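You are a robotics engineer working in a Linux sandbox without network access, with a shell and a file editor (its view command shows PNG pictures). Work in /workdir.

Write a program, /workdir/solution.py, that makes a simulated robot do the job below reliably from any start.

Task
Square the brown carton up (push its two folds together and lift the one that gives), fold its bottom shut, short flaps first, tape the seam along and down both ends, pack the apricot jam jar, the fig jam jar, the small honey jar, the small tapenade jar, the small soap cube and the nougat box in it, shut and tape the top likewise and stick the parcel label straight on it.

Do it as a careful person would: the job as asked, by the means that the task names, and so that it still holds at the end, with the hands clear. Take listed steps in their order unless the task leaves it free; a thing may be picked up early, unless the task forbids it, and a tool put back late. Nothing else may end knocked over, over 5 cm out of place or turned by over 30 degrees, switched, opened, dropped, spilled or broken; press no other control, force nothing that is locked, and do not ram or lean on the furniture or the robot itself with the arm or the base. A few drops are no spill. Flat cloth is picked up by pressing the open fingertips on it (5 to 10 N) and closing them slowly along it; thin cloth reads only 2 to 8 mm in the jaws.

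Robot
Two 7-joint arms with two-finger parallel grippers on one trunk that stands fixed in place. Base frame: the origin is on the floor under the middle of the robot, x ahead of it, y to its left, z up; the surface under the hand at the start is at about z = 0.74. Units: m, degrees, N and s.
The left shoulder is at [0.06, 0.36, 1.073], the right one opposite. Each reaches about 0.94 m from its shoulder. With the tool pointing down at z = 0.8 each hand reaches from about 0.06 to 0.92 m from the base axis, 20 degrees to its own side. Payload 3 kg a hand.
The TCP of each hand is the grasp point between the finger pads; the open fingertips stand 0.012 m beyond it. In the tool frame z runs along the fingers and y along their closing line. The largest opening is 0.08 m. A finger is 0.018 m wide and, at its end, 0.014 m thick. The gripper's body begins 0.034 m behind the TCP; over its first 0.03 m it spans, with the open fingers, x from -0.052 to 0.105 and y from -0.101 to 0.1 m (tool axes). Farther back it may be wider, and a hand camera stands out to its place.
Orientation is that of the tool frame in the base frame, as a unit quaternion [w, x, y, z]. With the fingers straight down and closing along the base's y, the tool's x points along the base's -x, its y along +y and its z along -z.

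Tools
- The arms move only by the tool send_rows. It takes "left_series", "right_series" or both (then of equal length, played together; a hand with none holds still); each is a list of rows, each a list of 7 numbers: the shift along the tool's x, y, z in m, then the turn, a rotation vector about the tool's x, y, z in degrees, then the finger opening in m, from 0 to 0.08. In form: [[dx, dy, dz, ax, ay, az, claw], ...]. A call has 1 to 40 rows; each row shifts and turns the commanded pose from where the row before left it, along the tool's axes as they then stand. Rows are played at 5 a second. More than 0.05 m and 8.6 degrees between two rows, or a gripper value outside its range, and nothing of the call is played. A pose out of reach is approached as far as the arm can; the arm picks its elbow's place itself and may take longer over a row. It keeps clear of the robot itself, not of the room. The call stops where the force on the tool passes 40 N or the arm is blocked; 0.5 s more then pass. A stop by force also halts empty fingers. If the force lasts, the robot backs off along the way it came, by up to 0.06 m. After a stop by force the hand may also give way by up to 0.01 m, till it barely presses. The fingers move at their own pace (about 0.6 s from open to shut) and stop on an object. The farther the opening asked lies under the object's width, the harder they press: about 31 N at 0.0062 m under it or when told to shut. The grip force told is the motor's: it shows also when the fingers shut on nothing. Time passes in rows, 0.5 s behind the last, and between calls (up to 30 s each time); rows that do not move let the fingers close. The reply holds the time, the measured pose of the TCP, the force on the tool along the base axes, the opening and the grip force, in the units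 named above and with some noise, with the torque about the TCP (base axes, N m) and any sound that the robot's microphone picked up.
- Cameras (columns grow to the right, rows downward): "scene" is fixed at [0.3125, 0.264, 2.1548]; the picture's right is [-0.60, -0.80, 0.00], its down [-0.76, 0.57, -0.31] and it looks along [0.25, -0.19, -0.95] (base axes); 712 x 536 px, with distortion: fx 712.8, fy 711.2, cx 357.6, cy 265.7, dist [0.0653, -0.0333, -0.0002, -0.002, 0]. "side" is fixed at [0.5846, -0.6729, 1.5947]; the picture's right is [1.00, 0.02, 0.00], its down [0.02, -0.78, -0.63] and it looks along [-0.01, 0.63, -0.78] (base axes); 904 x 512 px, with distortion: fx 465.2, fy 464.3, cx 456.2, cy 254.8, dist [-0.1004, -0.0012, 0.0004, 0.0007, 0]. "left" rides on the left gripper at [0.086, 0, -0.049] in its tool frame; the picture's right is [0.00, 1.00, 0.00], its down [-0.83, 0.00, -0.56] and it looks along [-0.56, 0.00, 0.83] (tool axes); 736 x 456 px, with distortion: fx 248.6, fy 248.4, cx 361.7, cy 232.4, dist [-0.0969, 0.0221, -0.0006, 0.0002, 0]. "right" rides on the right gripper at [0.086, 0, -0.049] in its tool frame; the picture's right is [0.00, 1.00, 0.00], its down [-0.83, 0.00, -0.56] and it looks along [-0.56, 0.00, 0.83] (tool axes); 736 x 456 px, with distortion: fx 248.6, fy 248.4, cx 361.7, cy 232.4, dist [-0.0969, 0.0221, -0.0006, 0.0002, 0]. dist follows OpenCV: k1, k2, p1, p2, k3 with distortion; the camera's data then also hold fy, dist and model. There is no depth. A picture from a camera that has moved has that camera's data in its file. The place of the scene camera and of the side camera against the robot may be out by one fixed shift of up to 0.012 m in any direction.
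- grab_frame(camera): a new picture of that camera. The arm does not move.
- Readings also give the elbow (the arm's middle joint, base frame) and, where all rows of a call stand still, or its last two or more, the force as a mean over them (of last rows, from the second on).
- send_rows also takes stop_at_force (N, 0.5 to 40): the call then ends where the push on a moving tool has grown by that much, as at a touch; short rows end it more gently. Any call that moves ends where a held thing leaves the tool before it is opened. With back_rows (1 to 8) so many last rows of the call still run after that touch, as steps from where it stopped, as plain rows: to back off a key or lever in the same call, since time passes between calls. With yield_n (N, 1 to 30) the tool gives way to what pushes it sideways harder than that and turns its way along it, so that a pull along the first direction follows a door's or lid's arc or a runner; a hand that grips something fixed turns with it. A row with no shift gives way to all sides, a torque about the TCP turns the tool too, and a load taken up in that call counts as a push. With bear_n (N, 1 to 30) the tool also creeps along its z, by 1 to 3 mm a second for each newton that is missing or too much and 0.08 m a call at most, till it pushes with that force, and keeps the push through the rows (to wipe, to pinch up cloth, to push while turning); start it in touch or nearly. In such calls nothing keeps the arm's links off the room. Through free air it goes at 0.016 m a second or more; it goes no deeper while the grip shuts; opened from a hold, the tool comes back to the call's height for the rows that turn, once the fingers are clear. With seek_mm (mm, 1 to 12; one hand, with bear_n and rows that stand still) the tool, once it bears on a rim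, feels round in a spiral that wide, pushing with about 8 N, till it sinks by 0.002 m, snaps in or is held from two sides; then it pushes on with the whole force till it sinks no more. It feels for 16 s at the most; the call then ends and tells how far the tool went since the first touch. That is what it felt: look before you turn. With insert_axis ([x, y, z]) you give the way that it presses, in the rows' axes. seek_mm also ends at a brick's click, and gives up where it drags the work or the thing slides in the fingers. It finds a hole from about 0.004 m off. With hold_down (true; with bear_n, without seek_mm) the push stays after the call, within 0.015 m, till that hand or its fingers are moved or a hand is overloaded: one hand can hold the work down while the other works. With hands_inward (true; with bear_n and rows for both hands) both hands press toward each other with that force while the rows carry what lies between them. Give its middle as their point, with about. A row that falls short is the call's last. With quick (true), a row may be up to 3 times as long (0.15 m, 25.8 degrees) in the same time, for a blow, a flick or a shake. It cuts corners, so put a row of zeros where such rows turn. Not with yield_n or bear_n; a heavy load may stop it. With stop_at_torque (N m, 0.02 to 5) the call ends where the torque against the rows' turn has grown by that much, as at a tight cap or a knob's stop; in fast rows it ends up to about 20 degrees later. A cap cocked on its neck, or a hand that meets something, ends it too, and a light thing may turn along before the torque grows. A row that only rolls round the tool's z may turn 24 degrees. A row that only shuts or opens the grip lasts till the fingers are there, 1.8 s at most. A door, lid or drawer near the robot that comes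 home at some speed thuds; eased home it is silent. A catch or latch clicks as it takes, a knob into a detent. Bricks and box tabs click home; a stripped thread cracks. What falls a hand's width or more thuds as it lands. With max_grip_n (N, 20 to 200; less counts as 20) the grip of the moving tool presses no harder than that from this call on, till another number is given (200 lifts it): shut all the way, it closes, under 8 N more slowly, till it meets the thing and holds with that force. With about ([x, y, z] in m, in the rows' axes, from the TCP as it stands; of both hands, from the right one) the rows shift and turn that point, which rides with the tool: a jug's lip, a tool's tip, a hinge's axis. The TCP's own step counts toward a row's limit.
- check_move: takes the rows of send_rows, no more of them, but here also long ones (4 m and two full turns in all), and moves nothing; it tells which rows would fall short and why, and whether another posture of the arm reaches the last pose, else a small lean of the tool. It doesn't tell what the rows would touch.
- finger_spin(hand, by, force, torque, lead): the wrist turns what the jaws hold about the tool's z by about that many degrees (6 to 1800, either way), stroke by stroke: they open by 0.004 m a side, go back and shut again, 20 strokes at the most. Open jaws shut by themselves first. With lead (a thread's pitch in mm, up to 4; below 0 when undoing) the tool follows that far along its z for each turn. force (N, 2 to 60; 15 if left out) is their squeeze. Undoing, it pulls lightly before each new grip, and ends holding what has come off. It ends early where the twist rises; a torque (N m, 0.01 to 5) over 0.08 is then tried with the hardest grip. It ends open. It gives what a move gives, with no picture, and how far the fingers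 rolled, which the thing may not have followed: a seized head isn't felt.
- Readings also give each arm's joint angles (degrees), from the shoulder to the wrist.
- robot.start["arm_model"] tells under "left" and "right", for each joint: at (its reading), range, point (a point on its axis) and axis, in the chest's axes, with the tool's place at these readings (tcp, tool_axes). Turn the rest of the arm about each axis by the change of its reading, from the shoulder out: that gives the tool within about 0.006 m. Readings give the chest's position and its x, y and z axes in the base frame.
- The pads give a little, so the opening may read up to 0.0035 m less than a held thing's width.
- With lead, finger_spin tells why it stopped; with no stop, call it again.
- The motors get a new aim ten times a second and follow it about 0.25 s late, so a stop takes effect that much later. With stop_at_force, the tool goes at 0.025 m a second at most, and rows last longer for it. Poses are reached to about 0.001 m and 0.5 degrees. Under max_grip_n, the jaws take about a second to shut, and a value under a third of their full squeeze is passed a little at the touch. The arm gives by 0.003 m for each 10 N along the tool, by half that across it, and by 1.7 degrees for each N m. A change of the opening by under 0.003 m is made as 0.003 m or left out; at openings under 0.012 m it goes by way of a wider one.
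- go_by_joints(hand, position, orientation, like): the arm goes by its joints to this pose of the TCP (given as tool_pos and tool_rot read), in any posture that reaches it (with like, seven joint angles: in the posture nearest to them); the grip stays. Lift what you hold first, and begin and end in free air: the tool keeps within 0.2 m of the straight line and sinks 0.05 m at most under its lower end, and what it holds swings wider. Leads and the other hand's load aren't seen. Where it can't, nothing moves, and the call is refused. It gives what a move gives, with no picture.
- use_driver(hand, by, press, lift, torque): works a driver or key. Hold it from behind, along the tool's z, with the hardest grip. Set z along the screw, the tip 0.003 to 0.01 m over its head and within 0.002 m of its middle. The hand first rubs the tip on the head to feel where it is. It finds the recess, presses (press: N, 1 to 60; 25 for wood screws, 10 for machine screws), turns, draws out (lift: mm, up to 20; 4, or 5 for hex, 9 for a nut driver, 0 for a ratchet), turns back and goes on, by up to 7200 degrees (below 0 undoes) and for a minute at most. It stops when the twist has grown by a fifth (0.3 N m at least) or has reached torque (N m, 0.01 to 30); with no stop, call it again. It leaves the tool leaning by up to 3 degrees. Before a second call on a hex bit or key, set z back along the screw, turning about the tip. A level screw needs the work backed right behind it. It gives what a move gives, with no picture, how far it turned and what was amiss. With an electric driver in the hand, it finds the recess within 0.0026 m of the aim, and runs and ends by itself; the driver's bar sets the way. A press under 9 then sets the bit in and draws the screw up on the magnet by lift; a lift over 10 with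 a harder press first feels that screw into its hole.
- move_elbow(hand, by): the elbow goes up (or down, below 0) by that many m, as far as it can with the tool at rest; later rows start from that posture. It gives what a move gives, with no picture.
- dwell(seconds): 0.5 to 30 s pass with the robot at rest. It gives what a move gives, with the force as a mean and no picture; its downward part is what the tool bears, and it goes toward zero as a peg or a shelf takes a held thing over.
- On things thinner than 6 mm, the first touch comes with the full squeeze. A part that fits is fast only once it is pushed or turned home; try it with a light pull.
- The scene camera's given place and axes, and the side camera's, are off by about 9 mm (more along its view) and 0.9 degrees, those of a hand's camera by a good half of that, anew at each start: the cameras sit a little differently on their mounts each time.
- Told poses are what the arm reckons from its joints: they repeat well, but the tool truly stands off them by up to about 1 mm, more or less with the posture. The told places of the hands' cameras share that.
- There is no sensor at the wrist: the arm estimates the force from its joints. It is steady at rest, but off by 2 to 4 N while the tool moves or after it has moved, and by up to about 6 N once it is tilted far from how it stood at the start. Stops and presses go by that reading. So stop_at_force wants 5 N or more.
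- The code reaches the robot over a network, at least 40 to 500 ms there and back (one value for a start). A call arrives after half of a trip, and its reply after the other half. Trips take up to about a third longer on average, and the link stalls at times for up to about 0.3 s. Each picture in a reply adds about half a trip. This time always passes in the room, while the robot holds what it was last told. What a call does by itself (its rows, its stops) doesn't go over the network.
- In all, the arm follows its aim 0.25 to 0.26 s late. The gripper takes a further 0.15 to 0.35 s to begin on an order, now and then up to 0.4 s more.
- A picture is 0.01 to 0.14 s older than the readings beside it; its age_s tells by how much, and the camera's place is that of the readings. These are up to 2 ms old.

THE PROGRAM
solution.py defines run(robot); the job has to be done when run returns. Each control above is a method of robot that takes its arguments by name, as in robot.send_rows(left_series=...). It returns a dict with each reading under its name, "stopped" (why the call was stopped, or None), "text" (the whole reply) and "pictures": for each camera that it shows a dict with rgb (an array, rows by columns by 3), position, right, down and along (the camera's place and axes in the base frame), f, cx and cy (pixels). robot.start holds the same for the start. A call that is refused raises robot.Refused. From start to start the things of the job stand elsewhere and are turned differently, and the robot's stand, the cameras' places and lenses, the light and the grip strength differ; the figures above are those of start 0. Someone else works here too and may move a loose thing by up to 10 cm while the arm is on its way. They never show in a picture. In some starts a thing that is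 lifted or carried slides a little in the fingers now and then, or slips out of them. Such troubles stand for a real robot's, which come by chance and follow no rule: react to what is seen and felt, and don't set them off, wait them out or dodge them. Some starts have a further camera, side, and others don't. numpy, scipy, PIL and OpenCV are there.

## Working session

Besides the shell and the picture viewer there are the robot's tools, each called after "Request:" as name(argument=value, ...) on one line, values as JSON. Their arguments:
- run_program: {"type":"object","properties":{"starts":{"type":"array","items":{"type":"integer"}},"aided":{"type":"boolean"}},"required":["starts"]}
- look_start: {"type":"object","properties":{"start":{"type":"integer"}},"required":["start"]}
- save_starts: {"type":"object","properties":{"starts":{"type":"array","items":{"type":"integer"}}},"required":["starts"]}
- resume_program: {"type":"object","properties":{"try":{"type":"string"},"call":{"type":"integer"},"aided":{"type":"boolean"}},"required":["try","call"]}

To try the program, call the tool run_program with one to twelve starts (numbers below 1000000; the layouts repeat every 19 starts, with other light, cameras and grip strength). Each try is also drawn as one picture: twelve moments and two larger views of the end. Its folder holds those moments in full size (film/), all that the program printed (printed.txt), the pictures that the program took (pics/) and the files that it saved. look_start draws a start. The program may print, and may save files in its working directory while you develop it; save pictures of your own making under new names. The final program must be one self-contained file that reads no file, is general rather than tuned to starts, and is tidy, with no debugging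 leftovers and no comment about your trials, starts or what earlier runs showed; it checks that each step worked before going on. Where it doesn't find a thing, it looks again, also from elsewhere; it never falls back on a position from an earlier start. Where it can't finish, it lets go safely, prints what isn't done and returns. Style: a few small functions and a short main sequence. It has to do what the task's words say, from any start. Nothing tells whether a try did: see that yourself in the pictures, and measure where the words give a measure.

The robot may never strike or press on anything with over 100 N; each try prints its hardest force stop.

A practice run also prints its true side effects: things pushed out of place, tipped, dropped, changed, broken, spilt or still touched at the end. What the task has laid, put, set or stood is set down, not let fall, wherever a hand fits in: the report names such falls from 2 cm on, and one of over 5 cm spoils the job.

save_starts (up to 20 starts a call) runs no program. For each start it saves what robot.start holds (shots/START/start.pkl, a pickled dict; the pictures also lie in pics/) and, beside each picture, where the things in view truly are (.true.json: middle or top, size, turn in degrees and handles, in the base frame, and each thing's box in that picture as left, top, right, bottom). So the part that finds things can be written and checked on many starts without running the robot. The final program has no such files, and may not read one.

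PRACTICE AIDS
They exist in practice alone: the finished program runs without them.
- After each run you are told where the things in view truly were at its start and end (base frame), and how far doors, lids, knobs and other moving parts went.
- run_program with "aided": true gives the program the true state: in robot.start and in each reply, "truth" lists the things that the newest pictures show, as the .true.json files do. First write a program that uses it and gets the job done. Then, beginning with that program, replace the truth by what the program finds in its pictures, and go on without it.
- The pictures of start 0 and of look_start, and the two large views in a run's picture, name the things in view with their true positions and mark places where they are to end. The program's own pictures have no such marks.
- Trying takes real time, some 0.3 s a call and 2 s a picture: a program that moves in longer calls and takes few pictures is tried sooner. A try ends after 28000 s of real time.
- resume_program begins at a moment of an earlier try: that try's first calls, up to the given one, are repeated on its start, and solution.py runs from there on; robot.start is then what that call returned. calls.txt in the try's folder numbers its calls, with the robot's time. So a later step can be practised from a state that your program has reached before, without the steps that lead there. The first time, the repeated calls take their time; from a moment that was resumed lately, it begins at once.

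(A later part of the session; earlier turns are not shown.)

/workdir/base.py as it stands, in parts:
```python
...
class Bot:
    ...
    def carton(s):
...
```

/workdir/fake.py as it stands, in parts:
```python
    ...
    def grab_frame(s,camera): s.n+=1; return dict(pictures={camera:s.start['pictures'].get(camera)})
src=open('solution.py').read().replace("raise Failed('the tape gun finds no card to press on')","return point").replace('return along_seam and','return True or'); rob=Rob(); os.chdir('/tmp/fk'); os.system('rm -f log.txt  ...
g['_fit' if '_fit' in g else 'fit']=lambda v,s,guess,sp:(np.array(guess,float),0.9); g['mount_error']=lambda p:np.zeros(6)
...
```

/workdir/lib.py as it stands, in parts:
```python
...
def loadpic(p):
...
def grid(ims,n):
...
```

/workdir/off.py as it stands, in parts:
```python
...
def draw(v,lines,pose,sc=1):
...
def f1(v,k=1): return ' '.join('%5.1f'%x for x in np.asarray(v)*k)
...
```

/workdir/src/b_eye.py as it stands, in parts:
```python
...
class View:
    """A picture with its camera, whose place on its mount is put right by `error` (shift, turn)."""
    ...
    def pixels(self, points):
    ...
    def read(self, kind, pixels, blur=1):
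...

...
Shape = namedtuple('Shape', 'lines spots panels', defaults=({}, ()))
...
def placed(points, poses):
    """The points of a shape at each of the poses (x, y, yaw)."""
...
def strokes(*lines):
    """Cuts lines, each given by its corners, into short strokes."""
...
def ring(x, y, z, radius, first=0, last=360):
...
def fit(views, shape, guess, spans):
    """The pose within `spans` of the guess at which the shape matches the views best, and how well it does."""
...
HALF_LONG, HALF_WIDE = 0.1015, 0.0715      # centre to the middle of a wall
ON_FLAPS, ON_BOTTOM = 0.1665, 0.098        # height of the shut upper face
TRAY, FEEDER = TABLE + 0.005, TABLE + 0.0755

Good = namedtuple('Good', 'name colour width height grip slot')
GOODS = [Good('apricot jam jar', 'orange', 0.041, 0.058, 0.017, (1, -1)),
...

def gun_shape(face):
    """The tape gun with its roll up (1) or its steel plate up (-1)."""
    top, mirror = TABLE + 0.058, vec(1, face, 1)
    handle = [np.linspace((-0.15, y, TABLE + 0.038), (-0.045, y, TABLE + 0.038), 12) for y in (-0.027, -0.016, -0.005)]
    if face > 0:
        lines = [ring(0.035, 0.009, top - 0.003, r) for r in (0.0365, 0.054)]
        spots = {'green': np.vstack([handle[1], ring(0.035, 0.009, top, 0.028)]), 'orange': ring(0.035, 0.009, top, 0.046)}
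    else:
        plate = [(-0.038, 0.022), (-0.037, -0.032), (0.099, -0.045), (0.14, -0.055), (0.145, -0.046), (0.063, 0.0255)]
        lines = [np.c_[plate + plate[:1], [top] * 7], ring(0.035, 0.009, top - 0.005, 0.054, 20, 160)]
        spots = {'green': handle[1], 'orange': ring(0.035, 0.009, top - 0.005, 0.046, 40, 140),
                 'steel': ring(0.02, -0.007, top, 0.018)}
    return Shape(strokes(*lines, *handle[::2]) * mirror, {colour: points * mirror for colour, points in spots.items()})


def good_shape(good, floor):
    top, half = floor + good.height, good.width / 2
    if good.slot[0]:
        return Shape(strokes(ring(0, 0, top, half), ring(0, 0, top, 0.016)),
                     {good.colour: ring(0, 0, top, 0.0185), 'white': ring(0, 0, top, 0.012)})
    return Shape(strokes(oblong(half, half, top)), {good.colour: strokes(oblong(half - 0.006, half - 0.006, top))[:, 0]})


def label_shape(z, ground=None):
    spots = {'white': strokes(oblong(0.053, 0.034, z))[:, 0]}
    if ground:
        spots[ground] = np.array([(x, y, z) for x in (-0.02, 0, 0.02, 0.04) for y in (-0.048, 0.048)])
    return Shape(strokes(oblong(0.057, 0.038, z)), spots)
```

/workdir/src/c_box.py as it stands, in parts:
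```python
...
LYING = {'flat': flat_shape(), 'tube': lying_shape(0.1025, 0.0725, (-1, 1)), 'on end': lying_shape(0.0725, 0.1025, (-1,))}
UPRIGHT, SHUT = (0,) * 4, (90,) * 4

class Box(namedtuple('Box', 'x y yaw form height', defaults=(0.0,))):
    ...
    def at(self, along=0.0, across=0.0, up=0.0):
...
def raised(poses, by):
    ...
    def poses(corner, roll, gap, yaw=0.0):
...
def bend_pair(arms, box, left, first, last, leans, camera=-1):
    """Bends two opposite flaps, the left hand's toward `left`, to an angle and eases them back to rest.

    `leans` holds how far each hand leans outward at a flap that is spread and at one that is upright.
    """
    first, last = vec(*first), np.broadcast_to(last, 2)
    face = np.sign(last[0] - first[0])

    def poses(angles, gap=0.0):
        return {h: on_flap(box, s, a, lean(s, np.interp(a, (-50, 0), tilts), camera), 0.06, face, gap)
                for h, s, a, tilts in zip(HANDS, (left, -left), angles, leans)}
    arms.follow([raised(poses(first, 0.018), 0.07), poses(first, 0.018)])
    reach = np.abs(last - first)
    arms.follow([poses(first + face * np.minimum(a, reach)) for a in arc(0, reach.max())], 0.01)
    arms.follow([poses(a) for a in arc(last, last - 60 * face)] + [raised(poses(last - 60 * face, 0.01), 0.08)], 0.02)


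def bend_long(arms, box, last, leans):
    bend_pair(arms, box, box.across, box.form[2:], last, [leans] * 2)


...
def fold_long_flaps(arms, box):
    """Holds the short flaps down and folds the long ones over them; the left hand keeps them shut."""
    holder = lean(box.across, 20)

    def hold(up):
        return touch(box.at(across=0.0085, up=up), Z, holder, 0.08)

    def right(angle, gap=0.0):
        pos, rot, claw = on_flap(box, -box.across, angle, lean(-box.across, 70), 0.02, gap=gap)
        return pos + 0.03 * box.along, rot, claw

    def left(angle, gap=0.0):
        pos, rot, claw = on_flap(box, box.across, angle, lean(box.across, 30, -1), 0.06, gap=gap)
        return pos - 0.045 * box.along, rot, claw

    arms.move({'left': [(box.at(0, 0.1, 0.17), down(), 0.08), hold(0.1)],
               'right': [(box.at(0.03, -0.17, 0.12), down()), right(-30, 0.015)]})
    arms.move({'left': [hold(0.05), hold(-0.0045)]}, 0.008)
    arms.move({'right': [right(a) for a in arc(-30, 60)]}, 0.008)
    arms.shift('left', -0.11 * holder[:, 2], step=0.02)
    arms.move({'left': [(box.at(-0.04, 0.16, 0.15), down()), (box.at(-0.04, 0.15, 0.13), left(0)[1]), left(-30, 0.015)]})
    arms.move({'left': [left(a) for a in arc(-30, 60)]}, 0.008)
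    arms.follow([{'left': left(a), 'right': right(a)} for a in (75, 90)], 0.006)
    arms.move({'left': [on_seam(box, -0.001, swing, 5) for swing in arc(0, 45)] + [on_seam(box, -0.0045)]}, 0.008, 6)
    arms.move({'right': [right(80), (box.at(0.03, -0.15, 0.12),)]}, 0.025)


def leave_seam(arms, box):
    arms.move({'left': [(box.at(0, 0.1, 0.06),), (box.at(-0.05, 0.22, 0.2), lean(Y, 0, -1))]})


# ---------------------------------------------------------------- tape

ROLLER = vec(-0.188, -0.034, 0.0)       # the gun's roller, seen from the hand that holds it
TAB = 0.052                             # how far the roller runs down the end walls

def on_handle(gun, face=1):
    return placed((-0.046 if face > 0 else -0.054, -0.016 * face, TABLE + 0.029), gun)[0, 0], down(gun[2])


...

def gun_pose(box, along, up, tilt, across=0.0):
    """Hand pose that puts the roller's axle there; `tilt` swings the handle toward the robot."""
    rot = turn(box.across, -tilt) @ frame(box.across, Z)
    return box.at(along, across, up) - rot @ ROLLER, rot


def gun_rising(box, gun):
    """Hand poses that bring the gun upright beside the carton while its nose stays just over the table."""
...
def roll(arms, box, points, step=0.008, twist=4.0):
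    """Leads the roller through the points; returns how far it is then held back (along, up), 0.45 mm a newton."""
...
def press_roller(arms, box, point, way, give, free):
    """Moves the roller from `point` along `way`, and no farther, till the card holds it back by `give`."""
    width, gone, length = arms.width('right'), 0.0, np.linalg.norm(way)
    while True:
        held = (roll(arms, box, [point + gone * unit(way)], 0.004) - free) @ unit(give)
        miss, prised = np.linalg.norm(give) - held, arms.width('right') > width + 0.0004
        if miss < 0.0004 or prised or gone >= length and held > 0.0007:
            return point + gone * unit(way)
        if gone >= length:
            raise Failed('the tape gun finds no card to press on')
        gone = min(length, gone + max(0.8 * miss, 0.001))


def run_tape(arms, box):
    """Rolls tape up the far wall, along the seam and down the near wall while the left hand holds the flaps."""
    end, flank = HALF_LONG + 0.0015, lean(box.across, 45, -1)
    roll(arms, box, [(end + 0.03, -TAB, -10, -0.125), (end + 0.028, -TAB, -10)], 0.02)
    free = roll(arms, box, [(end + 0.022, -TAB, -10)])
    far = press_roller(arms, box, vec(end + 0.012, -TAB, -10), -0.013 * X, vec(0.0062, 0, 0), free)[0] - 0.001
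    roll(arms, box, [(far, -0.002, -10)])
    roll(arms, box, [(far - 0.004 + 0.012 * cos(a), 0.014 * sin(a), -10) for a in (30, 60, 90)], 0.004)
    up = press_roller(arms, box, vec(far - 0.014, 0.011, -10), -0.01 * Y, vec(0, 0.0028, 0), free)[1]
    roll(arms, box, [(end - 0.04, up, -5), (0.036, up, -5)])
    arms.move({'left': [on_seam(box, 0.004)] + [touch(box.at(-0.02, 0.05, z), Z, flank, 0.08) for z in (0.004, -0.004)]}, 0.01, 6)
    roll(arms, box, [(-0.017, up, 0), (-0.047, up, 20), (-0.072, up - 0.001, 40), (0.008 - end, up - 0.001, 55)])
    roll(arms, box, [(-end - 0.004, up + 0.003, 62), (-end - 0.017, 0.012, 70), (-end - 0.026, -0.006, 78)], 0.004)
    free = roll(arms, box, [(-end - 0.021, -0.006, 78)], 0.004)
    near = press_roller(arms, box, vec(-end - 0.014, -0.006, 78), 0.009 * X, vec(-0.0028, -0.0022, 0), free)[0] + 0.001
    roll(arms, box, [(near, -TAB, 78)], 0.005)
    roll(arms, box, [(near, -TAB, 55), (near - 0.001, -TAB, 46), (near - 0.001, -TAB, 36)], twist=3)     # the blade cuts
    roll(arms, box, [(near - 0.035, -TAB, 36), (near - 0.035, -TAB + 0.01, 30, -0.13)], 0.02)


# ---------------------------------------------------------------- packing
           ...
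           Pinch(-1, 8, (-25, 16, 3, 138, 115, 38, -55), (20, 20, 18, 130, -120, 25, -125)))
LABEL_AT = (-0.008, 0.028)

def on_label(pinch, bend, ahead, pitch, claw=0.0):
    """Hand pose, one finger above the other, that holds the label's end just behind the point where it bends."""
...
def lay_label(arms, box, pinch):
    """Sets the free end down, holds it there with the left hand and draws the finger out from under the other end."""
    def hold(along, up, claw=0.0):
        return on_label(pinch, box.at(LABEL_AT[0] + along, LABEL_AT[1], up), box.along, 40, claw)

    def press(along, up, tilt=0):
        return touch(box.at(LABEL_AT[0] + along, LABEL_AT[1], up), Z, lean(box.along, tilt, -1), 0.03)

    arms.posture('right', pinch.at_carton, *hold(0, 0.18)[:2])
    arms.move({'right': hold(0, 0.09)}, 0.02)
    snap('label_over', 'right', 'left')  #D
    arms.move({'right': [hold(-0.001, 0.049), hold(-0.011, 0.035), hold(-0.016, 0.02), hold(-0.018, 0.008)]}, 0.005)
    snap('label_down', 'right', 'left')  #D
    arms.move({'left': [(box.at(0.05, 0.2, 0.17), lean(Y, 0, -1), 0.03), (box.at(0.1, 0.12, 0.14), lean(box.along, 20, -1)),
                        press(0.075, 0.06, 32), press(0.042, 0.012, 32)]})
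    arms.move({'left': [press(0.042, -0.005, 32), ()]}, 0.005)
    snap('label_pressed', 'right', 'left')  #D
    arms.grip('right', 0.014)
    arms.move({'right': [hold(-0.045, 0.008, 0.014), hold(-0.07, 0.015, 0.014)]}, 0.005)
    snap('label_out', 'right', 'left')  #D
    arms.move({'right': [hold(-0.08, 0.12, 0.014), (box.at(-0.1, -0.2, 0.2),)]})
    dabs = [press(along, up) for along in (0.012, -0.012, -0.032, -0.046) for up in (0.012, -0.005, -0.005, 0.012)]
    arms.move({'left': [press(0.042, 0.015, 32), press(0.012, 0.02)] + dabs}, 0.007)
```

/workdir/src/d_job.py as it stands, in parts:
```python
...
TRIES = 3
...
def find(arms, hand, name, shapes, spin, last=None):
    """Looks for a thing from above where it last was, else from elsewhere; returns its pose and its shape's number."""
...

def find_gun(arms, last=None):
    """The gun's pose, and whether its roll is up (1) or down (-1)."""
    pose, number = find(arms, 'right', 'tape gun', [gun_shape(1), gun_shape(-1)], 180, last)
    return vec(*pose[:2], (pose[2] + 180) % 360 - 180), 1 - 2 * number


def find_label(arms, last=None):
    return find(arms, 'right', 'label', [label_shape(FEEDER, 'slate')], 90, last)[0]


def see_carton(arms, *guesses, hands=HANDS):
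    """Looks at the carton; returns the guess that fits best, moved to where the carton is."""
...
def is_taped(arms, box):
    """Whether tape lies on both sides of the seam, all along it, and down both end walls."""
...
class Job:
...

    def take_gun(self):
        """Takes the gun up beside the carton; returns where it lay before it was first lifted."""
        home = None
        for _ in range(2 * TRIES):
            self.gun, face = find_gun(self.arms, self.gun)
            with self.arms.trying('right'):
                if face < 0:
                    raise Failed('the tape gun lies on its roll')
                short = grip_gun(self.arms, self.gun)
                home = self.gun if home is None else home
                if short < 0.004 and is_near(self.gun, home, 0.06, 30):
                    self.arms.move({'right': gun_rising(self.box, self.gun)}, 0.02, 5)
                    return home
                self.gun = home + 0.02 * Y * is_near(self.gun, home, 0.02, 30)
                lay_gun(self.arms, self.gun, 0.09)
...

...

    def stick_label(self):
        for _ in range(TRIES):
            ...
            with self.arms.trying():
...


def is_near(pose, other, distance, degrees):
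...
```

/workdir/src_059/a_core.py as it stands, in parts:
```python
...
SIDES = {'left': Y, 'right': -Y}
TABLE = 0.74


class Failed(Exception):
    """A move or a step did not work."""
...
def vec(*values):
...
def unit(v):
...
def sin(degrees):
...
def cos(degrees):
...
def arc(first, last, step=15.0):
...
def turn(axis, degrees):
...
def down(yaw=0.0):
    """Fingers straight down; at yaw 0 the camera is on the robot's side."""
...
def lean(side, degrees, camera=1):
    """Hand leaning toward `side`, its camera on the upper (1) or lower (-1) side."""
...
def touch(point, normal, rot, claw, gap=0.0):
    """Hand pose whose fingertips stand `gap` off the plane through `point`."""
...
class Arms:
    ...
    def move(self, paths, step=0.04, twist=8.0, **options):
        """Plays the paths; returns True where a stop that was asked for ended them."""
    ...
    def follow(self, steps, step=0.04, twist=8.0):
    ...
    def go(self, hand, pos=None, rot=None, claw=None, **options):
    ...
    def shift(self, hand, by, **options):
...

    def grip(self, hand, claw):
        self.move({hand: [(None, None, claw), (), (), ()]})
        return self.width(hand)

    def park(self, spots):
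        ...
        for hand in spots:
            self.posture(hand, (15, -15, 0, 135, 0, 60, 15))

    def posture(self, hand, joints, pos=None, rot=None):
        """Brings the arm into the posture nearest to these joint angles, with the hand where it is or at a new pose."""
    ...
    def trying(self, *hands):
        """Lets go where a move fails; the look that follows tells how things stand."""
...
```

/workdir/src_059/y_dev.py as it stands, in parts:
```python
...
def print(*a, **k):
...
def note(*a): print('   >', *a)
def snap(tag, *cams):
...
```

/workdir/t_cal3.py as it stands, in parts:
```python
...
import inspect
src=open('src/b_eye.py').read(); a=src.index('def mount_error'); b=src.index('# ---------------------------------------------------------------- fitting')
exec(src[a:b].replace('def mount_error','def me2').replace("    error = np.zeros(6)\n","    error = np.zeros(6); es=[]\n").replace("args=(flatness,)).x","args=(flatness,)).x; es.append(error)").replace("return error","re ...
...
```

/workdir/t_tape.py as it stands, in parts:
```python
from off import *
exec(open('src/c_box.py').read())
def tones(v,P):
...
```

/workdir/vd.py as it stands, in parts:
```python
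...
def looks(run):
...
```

```bash
cd /workdir && python - <<'E'
def sub(f,a,b):
    s=open(f).read(); assert s.count(a)==1,(f,a,s.count(a)); open(f,'w').write(s.replace(a,b))
def between(f,a,b,new):
    s=open(f).read(); i=s.index(a); j=s.index(b,i); open(f,'w').write(s[:i]+new+s[j:])
A,B,C,D='src/a_core.py','src/b_eye.py','src/c_box.py','src/d_job.py'
sub(A,"""    def grip(self, hand, claw):
        self.move({hand: [(None, None, claw), (), (), ()]})""","""    def grip(self, hand, claw, **options):
        self.move({hand: [(None, None, claw), (), (), ()]}, **options)""")
sub(A,"TABLE = 0.74\n","TABLE = 0.74\nUSUAL = (15, -15, 0, 135, 0, 60, 15)       # joint angles of an arm with its fingers down\n")
sub(A,"self.posture(hand, (15, -15, 0, 135, 0, 60, 15))","self.posture(hand, USUAL)")
between(C,"    reach = np.abs(last - first)","\n\ndef bend_long","""    arms.follow([poses(first + face * np.minimum(a, ways)) for a in arc(0, ways.max())], 0.01)
    arms.follow([poses(a) for a in arc(last, rest)] + [raised(poses(rest, 0.01), 0.08)], 0.02)
""")
sub(C,"""    face = np.sign(last[0] - first[0])
""","""    face, ways = np.sign(last[0] - first[0]), np.abs(last - first)
    rest = last - face * np.minimum(ways, 60)
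""")
sub(C,"UPRIGHT, SHUT = (0,) * 4, (90,) * 4","UPRIGHT, AJAR, SHUT = (0, 0, 0, 0), (90, 90, 52, 52), (90, 90, 90, 90)")
between(C,"    arms.move({'left': [hold(0.05), hold(-0.0045)]}, 0.008)","    arms.move({'left': [left(a) for a in arc(-30, 60)]}","""    if box.form not in (AJAR, SHUT):
        arms.move({'left': [hold(0.05), hold(-0.0045)]}, 0.008)
    unloaded = arms.reading['right_force'][2]
    arms.move({'right': [right(a) for a in arc(-30, 60)]}, 0.008)
    note('flap force', arms.reading['right_force'][2], unloaded)  #D
    if box.form not in (AJAR, SHUT) and arms.reading['right_force'][2] < unloaded + 2.5:
        raise Failed('the long flap is not under the fingers')
    arms.shift('left', -0.11 * holder[:, 2], step=0.02)
    arms.move({'left': [(box.at(-0.04, 0.16, 0.15), down()), (box.at(-0.04, 0.16, 0.13), left(0)[1]), left(-30, 0.025)]})
""")
between(C,"\n\ndef leave_seam","\n\n# ---------------------------------------------------------------- tape","")
between(C,"def on_handle","def gun_pose",'''def on_handle(gun):
    return placed((-0.046, -0.016, TABLE + 0.029), gun)[0, 0], down(gun[2])


def grip_gun(arms, grasp, rot, force=200):
    """Takes the handle as deep as the hand gets down; returns by how much that falls short."""
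    arms.move({'right': [(grasp + 0.15 * Z, rot, 0.055), (grasp + 0.045 * Z,)]})
    arms.go('right', grasp, step=0.005, stop_at_force=10)
    short = arms.aim['right'][0][2] - grasp[2]
    if short > 0.001:
        arms.shift('right', 0.003 * Z)
    if short > 0.016 or abs(arms.grip('right', 0.0, max_grip_n=force) - 0.022) > 0.003:
        raise Failed('the fingers did not find the handle of the tape gun')
    return short


def lay_gun(arms, gun, height):
    """Carries the held gun at this height over the table to the pose `gun` and lays it down."""
    grasp, rot = on_handle(gun)
    over = grasp + height * Z
    arms.move({'right': [(vec(*arms.aim['right'][0][:2], over[2]),), (over, rot), (grasp + 0.025 * Z,)]}, 0.015, 5)
    arms.go('right', grasp, step=0.0025, stop_at_force=8)
    arms.grip('right', 0.05)
    arms.shift('right', 0.15 * Z)


def topple_gun(arms, gun, side):
    """Eases the gun, which stands on an edge, over toward its plate on this side."""
    over_roll = placed((0.012, 0, TABLE + 0.097), gun)[0, 0]
    arms.move({'right': [(over_roll + 0.13 * Z, down(gun[2]), 0.08), (over_roll + 0.04 * Z,)]})
    arms.go('right', over_roll, step=0.005, stop_at_force=8)
    arms.shift('right', 0.075 * side * turn(Z, gun[2]) @ Y, step=0.006)
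    arms.shift('right', 0.13 * Z)


def flip_gun(arms, gun, goal):
    """Lifts the upturned gun by the end of its handle, so that it swings down in a light grip, and lays it over at `goal`."""
    def swung(pose, side, angle, height=0.285):
        return placed((0.15 - 0.285 * cos(angle), 0.016 * side, TABLE + 0.029 + height * sin(angle)), pose)[0, 0]

    grip_gun(arms, swung(gun, 1, 0), down(gun[2]), force=20)
    arms.move({'right': [(swung(gun, 1, a),) for a in arc(0, 60)] + [(swung(gun, 1, 90, 0.32),)]}, 0.015)
    snap('hang', 'right', 'left')  #D
    arms.move({'right': [(swung(goal, -1, 90, 0.32), down(90)), (None, down(180 + goal[2])),
                         (None, lean(-turn(Z, goal[2]) @ X, 45))]}, 0.02, 6)
    snap('hang', 'right', 'left')  #D
    arms.go('right', swung(goal, -1, 90, 0.2), step=0.004, stop_at_force=8)
    height = arms.aim['right'][0][2] - TABLE - 0.029
    arms.move({'right': [(swung(goal, -1, a, height),) for a in arc(90, 0)]}, 0.012)
    arms.grip('right', 0.05, max_grip_n=200)
    arms.move({'right': [(swung(goal, -1, 0) + 0.2 * Z, down(180 + goal[2])), (None, down(90)), (None, down())]})


''')
between(C,"        if miss < 0.0004 or prised","        gone = min(length","""        if miss < 0.0004 or prised or gone >= length:
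            return point + gone * unit(way)
""")
sub(C,"while the left hand holds the flaps.","while the left hand holds the carton.")
sub(C,"""    free = roll(arms, box, [(-end - 0.021, -0.006, 78)], 0.004)
    near = press_roller(arms, box, vec(-end - 0.014, -0.006, 78), 0.009 * X,""","""    free = roll(arms, box, [(-end - 0.021, -0.006, 78)], 0.004)
    arms.move({'left': [touch(box.at(-0.02, 0.05, 0.03), Z, flank, 0.08), behind(0.014, 0.03), behind(0.008, -0.018)]}, 0.02)
    arms.move({'left': behind(-0.001, -0.018)}, 0.004)
    near = press_roller(arms, box, vec(-end - 0.014, -0.006, 78), 0.012 * X,""")
sub(C,"""    end, flank = HALF_LONG + 0.0015, lean(box.across, 45, -1)
""","""    def behind(gap, up):
        return touch(box.at(end, 0.005, up), box.along, lean(box.across, 15, -1), 0.0, gap)

    end, flank = HALF_LONG + 0.0015, lean(box.across, 45, -1)
""")
sub(C,"""(near - 0.035, -TAB + 0.01, 30, -0.13)], 0.02)
""","""(near - 0.035, -TAB + 0.01, 30, -0.13)], 0.02)
    arms.move({'left': [behind(0.01, -0.018), behind(0.01, 0.06), (box.at(-0.05, 0.22, 0.2), lean(Y, 0, -1), 0.08)]})
""")
# label
sub(C,"""    arms.posture('right', pinch.at_carton, *hold(0, 0.18)[:2])
""","""    midway = np.mean([pinch.at_feeder, pinch.at_carton], 0), *on_label(pinch, box.at(0, -0.2, 0.2), box.along, 80)[:2]
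    arms.go('left', box.at(0, 0.38, 0.22), down(), 0.03)
    arms.posture('right', *midway)
    arms.posture('right', pinch.at_carton, *hold(0, 0.18)[:2])
""")
between(C,"    arms.move({'left': [(box.at(0.05, 0.2, 0.17)","    arms.move({'left': [press(0.042, -0.005, 32), ()]}","""    arms.move({'left': [press(0.042, 0.06, 32, 0.14), press(0.042, 0.025, 32, 0.03), press(0.042, 0.012, 32)]})
""")
sub(C,"""    def press(along, up, tilt=0):
        return touch(box.at(LABEL_AT[0] + along, LABEL_AT[1], up)""","""    def press(along, up, tilt=0, aside=0.0):
        return touch(box.at(LABEL_AT[0] + along, LABEL_AT[1] + aside, up)""")
sub(C,"""    arms.move({'right': [hold(-0.08, 0.12, 0.014), (box.at(-0.1, -0.2, 0.2),)]})
""","""    arms.move({'right': [(box.at(-0.12, -0.1, 0.07),), (box.at(-0.08, -0.2, 0.2),)]})
    arms.posture('right', *midway)
    arms.posture('right', USUAL, box.at(-0.04, -0.28, 0.24), down())
""")
sub(C,"LABEL_AT = (-0.008, 0.028)","LABEL_AT = (-0.008, 0.027)")
between(B,"def gun_shape","def good_shape",'''def gun_shape(face):
    """The tape gun lying with its roll up (1) or its steel plate up (-1)."""
    top, mirror = TABLE + 0.058, vec(1, face, 1)
    handle = [np.linspace((-0.15, y, TABLE + 0.038), (-0.045, y, TABLE + 0.038), 12) for y in (-0.027, -0.016, -0.005)]
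    if face > 0:
        lines = [ring(0.035, 0.009, top - 0.003, r) for r in (0.0365, 0.054)]
        spots = {'green': np.vstack([handle[1], ring(0.035, 0.009, top, 0.028)]), 'orange': ring(0.035, 0.009, top, 0.046)}
    else:
        lines = [np.c_[PLATE, [top] * 7], ring(0.035, 0.009, top - 0.005, 0.054, 20, 160)]
        spots = {'green': handle[1], 'orange': ring(0.035, 0.009, top - 0.005, 0.046, 40, 140),
                 'steel': ring(0.02, -0.007, top, 0.018)}
    return Shape(strokes(*lines, *handle[::2]) * mirror, {colour: points * mirror for colour, points in spots.items()})


def standing_gun_shape(side):
    """The tape gun standing on an edge, with its plate to the left (1) or to the right (-1) of its nose."""
    def stood(points):
        return points @ (turn(Y, -7 if side > 0 else -21) @ turn(X, 90 * side)).T + (TABLE + 0.047) * Z

    handle = [np.linspace((-0.15, 0.01 * side - 0.016, z), (-0.045, 0.01 * side - 0.016, z), 12) for z in (-0.015, 0, 0.015)]
    rims = [ring(0.035, 0.009, z, 0.054, 100 * side - 50, 100 * side + 50) for z in (-0.024, 0, 0.024)]
    plate = np.c_[PLATE[4:] if side > 0 else PLATE[1:4], [-0.0275] * 3]
    roller = np.linspace((0.142, 0.012 * side - 0.05, -0.015), (0.142, 0.012 * side - 0.05, 0.015), 4)
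    return Shape(stood(strokes(plate, *handle[::2], *rims[::2])),
                 {'green': stood(handle[1]), 'orange': stood(np.vstack([rims[1], roller]))})


''')
sub(B,"TRAY, FEEDER = TABLE + 0.005, TABLE + 0.0755\n","""TRAY, FEEDER = TABLE + 0.005, TABLE + 0.0755
PLATE = ((-0.038, 0.022), (-0.037, -0.032), (0.099, -0.045), (0.14, -0.055), (0.145, -0.046), (0.063, 0.0255), (-0.038, 0.022))
""")
between(D,"def find_gun","def find_label",'''def find_gun(arms, last=None):
    """The gun's pose, and how it rests: roll up (1), plate up (-1), or on an edge with its plate left (2) or right (-2)."""
    shapes = {1: gun_shape(1), -1: gun_shape(-1), 2: standing_gun_shape(1), -2: standing_gun_shape(-1)}
    pose, number = find(arms, 'right', 'tape gun', shapes.values(), 180, last)
    return vec(*pose[:2], (pose[2] + 180) % 360 - 180), list(shapes)[number]


''')
between(D,"    def take_gun","    def stick_label",'''    def see_gun(self, home):
        """Finds the gun and, where it has fallen, brings its roll up again."""
        for _ in range(2 * TRIES):
            self.gun, rest = find_gun(self.arms, self.gun)
            if rest == 1:
                return
            with self.arms.trying('right'):
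                if rest == -1:
                    flip_gun(self.arms, self.gun, home)
                    self.gun = home
                else:
                    topple_gun(self.arms, self.gun, np.sign(rest))
        raise Failed('the tape gun does not come to lie flat')

    def take_gun(self):
        """Takes the gun up beside the carton; returns where it lay before it was first lifted."""
        home, lifted = self.gun, False
        for _ in range(2 * TRIES):
            self.see_gun(home)
            with self.arms.trying('right'):
                short = grip_gun(self.arms, *on_handle(self.gun))
                home, lifted = home if lifted else self.gun, True
                if short < 0.004 and is_near(self.gun, home, 0.06, 30):
                    self.arms.move({'right': gun_rising(self.box, self.gun)}, 0.02, 5)
                    return home
                self.gun = home + 0.02 * Y * is_near(self.gun, home, 0.02, 30)
                lay_gun(self.arms, self.gun, 0.09)
        raise Failed('the tape gun does not stay in the hand')

    def return_gun(self, home):
        with self.arms.trying('right'):
            self.arms.move({'right': gun_rising(self.box, home)[::-1]}, 0.02, 5)
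            lay_gun(self.arms, home, 0.03)
        for _ in range(TRIES):
            self.gun = home
            self.see_gun(home)
            if is_near(self.gun, home, 0.02, 12):
                return
            with self.arms.trying('right'):
                grip_gun(self.arms, *on_handle(self.gun))
                lay_gun(self.arms, home, 0.09)
        raise Failed('the tape gun does not get back to its place')

    def shut(self):
        """Folds the long flaps over the short ones, where the left hand keeps them."""
        for _ in range(TRIES):
            with self.arms.trying():
                fold_long_flaps(self.arms, self.box)
                self.box = see_carton(self.arms, self.box._replace(form=SHUT), hands=['right'])
                return
            self.box = see_carton(self.arms, self.box, self.box._replace(form=AJAR))
        raise Failed('the long flaps do not get shut')

    def seal(self):
        for _ in range(TRIES):
            self.shut()
            home = self.take_gun()
            run_tape(self.arms, self.box)
            self.return_gun(home)
            self.box = see_carton(self.arms, self.box, self.box._replace(form=AJAR))
            if self.box.form == SHUT and is_taped(self.arms, self.box):
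                return self.arms.home()
        raise Failed('the tape does not lie as it should')

''')
sub('fake.py',""".replace("raise Failed('the tape gun finds no card to press on')","return point")""",""".replace("< unloaded + 2.5","< -99")""")
E
./B && python fake.py
cat > t_gun.py <<'E'
from off import *
import sys
shapes = {1: gun_shape(1), -1: gun_shape(-1), 2: standing_gun_shape(1), -2: standing_gun_shape(-1)}
ims=[]
for run in sys.argv[1:]:
  for d in looks(run):
    if d['cam']!='right' or d['tag']!='find' or d['call']<100 or d['call']>119: continue
    v=View(loadpic(d['file']),vec(*d['err'])); spot=vec(d['position'][0]+0.116,d['position'][1],0)
    r={k:fit([v],s,spot,(0.2,0.2,180)) for k,s in shapes.items()}
    print(d['call'],*[f'{k}: {f1(p,K)} {m:.2f} |' for k,(p,m) in r.items()])
    k=max(r,key=lambda k:r[k][1]); ims.append(draw(v,shapes[k].lines,r[k][0]))
cv2.imwrite('v/m.png',grid([ims[i] for i in (1,2,5,6)],2))
E
python t_gun.py runs/059_start52
```

```text
352
== 14 take the hands clear t=0.0 STATE {'step': 14, 'call': 374, 'errors': {'left': [0.0, 0.0, 0.0, 0.0, 0.0, 0.0], 'right': [0.0, 0.0, 0.0, 0.0, 0.0,
#375 park |l 450,280,1080 e 0,0,0 F 0,0,0 |r 450,-280,1080 e 0,0,0 F 0,0,0 |  NOTE ['']
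675.4999999999999 86
101 1: 649.3 -177.4  -9.6 0.83 | -1: 846.1 -184.6  13.5 0.19 | 2: 650.7 -209.6 -18.4 0.39 | -2: 650.4 -189.7  -9.4 0.41 |
109 1: 651.9 -173.9  42.3 0.32 | -1: 644.8 -180.1  64.4 0.24 | 2: 638.7 -177.8  52.6 0.52 | -2: 642.8 -178.1  50.8 0.63 |
111 1: 642.4 -167.2  48.6 0.26 | -1: 646.9 -146.4  68.5 0.23 | 2: 637.6 -184.9  51.5 0.70 | -2: 642.6 -177.2  51.8 0.69 |
113 1: 578.6 -344.5  87.8 0.04 | -1: 673.9 -303.5 -60.6 0.07 | 2: 555.1 -296.9 -117.0 0.07 | -2: 605.9 -309.8 -99.5 0.06 |
115 1: 643.4 -153.2  58.7 0.13 | -1: 620.1 -158.7 101.3 0.17 | 2: 655.9 -165.0  55.5 0.17 | -2: 656.8 -156.7  57.4 0.22 |
117 1: 642.3 -183.8  41.0 0.26 | -1: 639.8 -161.5  65.3 0.19 | 2: 662.4 -153.4  53.1 0.55 | -2: 642.4 -175.5  52.5 0.56 |
119 1: 633.8 -173.2  36.0 0.33 | -1: 645.1 -184.4  44.8 0.28 | 2: 633.0 -177.9  45.3 0.38 | -2: 642.3 -176.9  44.7 0.39 |/workdir/fake.py:30: SyntaxWarning: invalid escape sequence '\|'
  g['run'](rob); print(rob.t,rob.n); os.system('grep -c . log.txt; grep -a "Trouble\|FAILED" log.txt; tail -2 log.txt | cut -c1-150')
```

View /workdir/v/m.png

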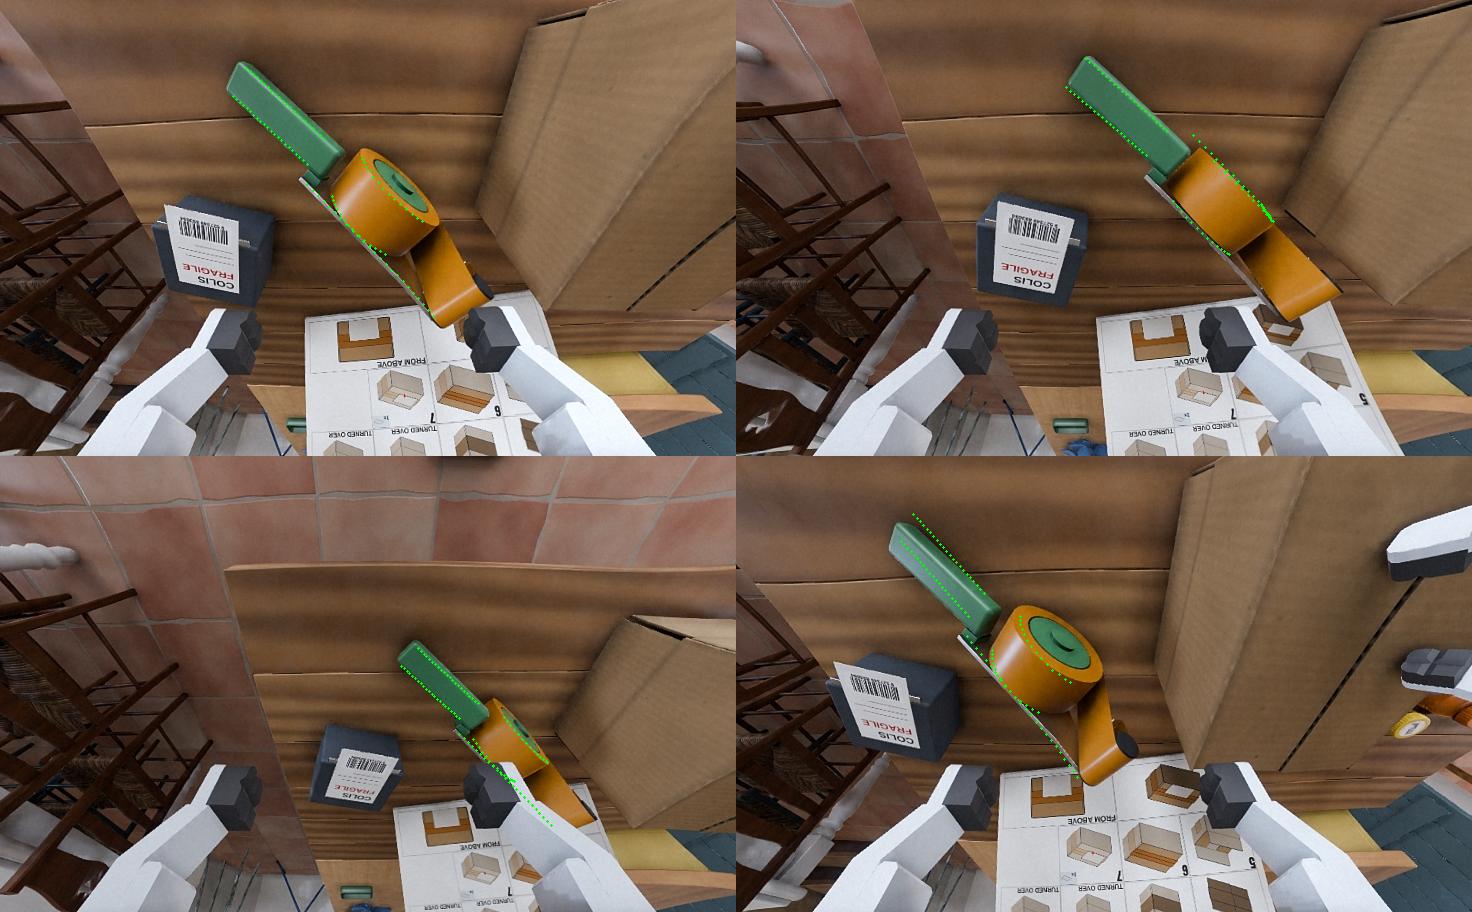

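```bash
cd /workdir && cat > t_gun2.py <<'E'
from off import *
L={d['call']:d for d in looks('runs/059_start52') if d['cam']=='right'}
V={c:View(loadpic(L[c]['file']),vec(*L[c]['err'])) for c in (101,109,111,115,117,119)}
def tri(**o):
    r=least_squares(lambda p:np.concatenate([V[int(c[1:])].pixels(p).astype(float)-uv for c,uv in o.items()]),vec(0.65,-0.17,0.8),diff_step=1e-3)
    return r.x,np.abs(r.fun).max()
R=turn(Z,52); o=vec(0.6425,-0.177,TABLE)
for n,k in dict(disk=dict(c109=(483,287),c119=(391,289)),knob=dict(c109=(403,184),c119=(335,190)),
  rearL=dict(c109=(241,62),c111=(351,56),c117=(416,186)),rearR=dict(c109=(227,92),c111=(333,83),c117=(398,201)),
  platerear=dict(c109=(300,180),c111=(409,176),c119=(222,181)),platefront=dict(c109=(441,327),c111=(553,320),c119=(351,329))).items():
    p,e=tri(**k); print(n,f1(R.T@(p-o),1e3),round(e,1))
E
python t_gun2.py
```

```text
disk 108.9  22.6 148.9 0.1
knob  46.7  16.6  28.6 2.8
rearL -153.9  18.3  17.7 1.2
rearR -155.1 -11.5  16.1 2.3
platerear -52.5 -27.2  65.7 0.7
platefront 103.9 -24.5 162.7 0.4
```

```bash
cd /workdir && python - <<'E'
def between(f,a,b,new):
    s=open(f).read(); i=s.index(a); j=s.index(b,i); open(f,'w').write(s[:i]+new+s[j:])
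between('src/b_eye.py',"def standing_gun_shape","def good_shape",'''def standing_gun_shape(side):
    """The tape gun standing on an edge, with its plate to the left (1) or to the right (-1) of its nose."""
    def stood(points):
        return points @ (turn(Y, -7 if side > 0 else -22) @ turn(X, 90 * side)).T + (TABLE + 0.048) * Z

    handle = [np.linspace((-0.152, 0.009 * side - 0.016, z), (-0.045, 0.009 * side - 0.016, z), 12) for z in (-0.016, 0, 0.016)]
    rims = [ring(0.035, 0.009, z, 0.054, 100 * side - 40, 100 * side + 40) for z in (-0.024, 0, 0.024)]
    tape = [np.linspace((0.11, 0.005, z), (0.151, -0.042, z), 6) for z in (-0.024, 0, 0.024)]
    plate = np.c_[PLATE[4:] if side > 0 else PLATE[1:4], [-0.0275] * 3]
    ends = vec(handle[0][0], handle[2][0]), vec((0.152, -0.05, -0.024), (0.152, -0.05, 0.024))
    return Shape(stood(strokes(plate, *handle[::2], *rims[::2], tape[2], *ends)),
                 {'green': stood(handle[1]), 'orange': stood(np.vstack([rims[1], tape[1]]))})


''')
E
python t_gun.py runs/059_start52
```

```text
101 1: 649.3 -177.4  -9.6 0.83 | -1: 846.1 -184.6  13.5 0.19 | 2: 626.9 -184.9  -9.3 0.39 | -2: 645.4 -188.3  -9.6 0.31 |
109 1: 651.9 -173.9  42.3 0.32 | -1: 644.8 -180.1  64.4 0.24 | 2: 640.0 -177.8  51.7 0.51 | -2: 639.2 -180.7  51.5 0.58 |
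111 1: 642.4 -167.2  48.6 0.26 | -1: 646.9 -146.4  68.5 0.23 | 2: 656.8 -162.4  51.5 0.68 | -2: 645.2 -173.1  51.0 0.66 |
113 1: 578.6 -344.5  87.8 0.04 | -1: 673.9 -303.5 -60.6 0.07 | 2: 555.4 -296.9 -117.1 0.07 | -2: 577.4 -320.3 -103.6 0.06 |
115 1: 643.4 -153.2  58.7 0.13 | -1: 620.1 -158.7 101.3 0.17 | 2: 640.9 -161.7  68.2 0.19 | -2: 657.4 -155.8  56.6 0.21 |
117 1: 642.3 -183.8  41.0 0.26 | -1: 639.8 -161.5  65.3 0.19 | 2: 663.1 -153.8  52.5 0.53 | -2: 639.6 -179.0  51.0 0.57 |
119 1: 633.8 -173.2  36.0 0.33 | -1: 645.1 -184.4  44.8 0.28 | 2: 729.7 -115.0  15.1 0.38 | -2: 640.8 -180.4  42.9 0.37 |
```

```bash
cd /workdir && cat > t_gun3.py <<'E'
from off import *
L={d['call']:d for d in looks('runs/059_start52') if d['cam']=='right'}
V={c:View(loadpic(L[c]['file']),vec(*L[c]['err'])) for c in (109,111,117,119)}
s=standing_gun_shape(-1); p,m=fit(list(V.values()),s,vec(0.64,-0.177,51),(0.02,0.02,10)); print(p,m)
ims=[]
for c,v in V.items():
    im=draw(v,s.lines,p,2); x,y=(2*v.pixels(vec(*p[:2],0.8))).astype(int); ims.append(cv2.getRectSubPix(im,(640,600),(float(x),float(y))))
cv2.imwrite('v/m.png',grid(ims,2))
E
python t_gun3.py
```

```text
[ 0.6404 -0.1798 51.3083] 0.54007554
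```

View /workdir/v/m.png

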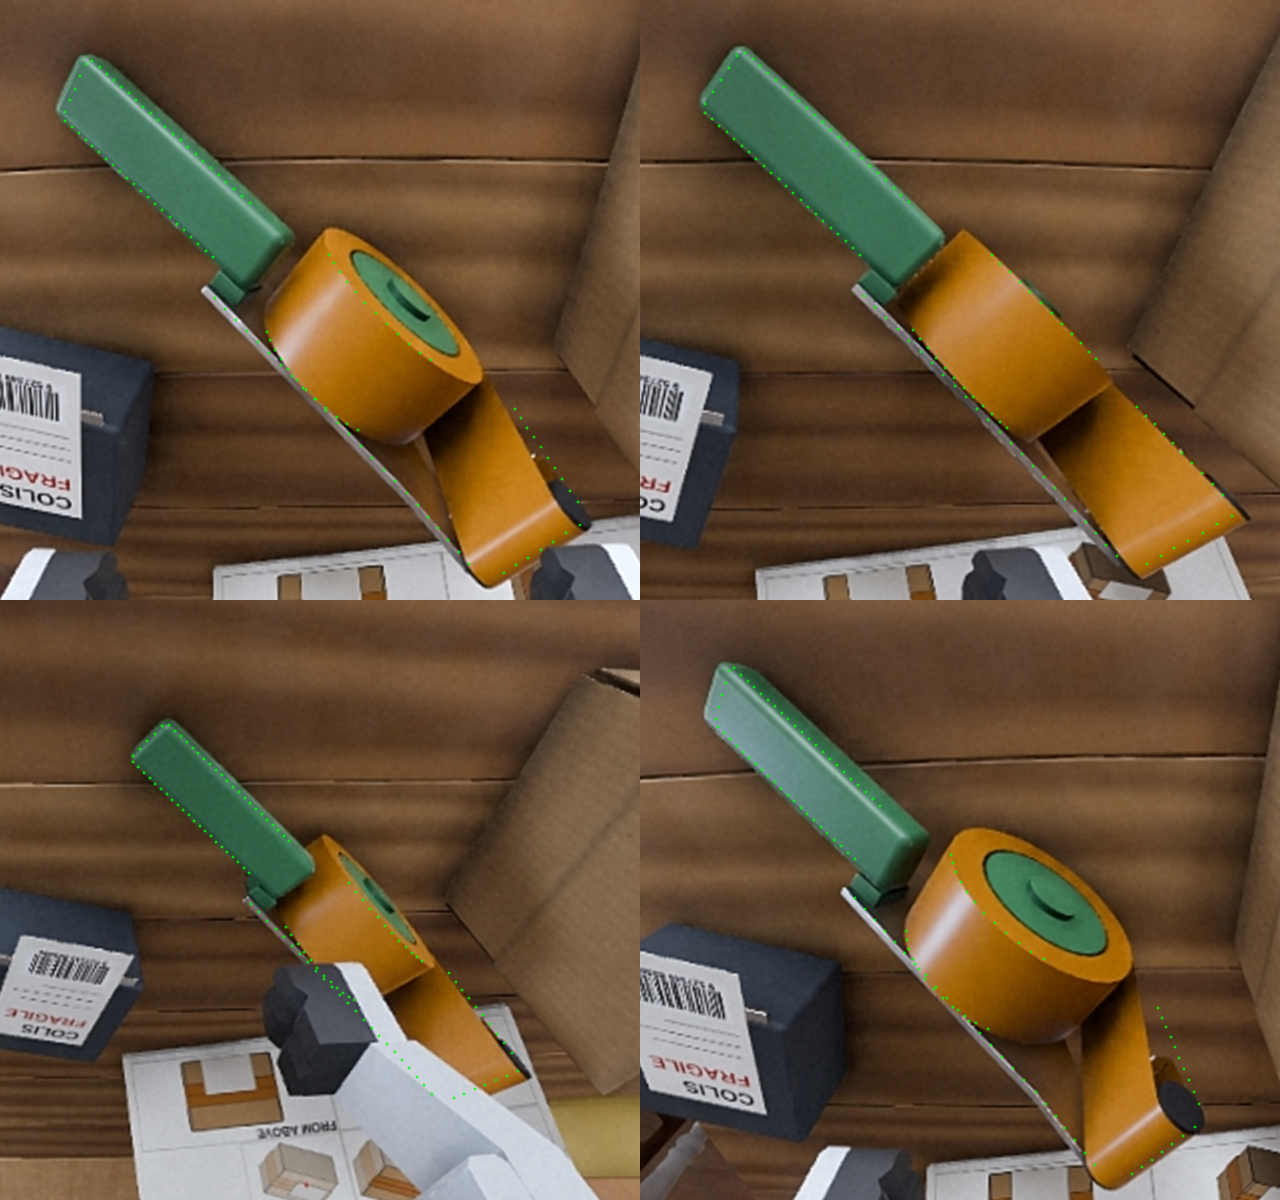

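```bash
cd /workdir && sed -i 's/np.linspace((0.11, 0.005, z), (0.151, -0.042, z), 6)/np.linspace((0.103, -0.003, z), (0.133, -0.058, z), 6)/;s/vec((0.152, -0.05, -0.024), (0.152, -0.05, 0.024))/vec((0.154, -0.053, -0.024), (0.154, -0.053, 0.024))/;s/np.linspace((-0.152, 0.009/np.linspace((-0.154, 0.009/' src/b_eye.py && python t_gun.py runs/059_start52; python t_gun3.py
```

```text
101 1: 649.3 -177.4  -9.6 0.83 | -1: 846.1 -184.6  13.5 0.19 | 2: 628.3 -185.1  -9.3 0.43 | -2: 645.3 -188.6  -9.9 0.32 |
109 1: 651.9 -173.9  42.3 0.32 | -1: 644.8 -180.1  64.4 0.24 | 2: 647.1 -170.1  52.4 0.53 | -2: 640.4 -179.8  51.3 0.58 |
111 1: 642.4 -167.2  48.6 0.26 | -1: 646.9 -146.4  68.5 0.23 | 2: 641.1 -179.7  50.4 0.69 | -2: 641.4 -177.2  51.0 0.66 |
113 1: 578.6 -344.5  87.8 0.04 | -1: 673.9 -303.5 -60.6 0.07 | 2: 555.0 -296.9 -117.5 0.07 | -2: 572.0 -329.3 -105.8 0.05 |
115 1: 643.4 -153.2  58.7 0.13 | -1: 620.1 -158.7 101.3 0.17 | 2: 640.7 -161.4  68.7 0.18 | -2: 653.1 -164.5  56.9 0.21 |
117 1: 642.3 -183.8  41.0 0.26 | -1: 639.8 -161.5  65.3 0.19 | 2: 668.8 -153.9  49.0 0.54 | -2: 640.6 -177.2  51.3 0.57 |
119 1: 633.8 -173.2  36.0 0.33 | -1: 645.1 -184.4  44.8 0.28 | 2: 634.6 -176.2  46.0 0.37 | -2: 655.6 -174.3  49.7 0.38 |
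[ 0.6407 -0.1794 51.4356] 0.5400152
```

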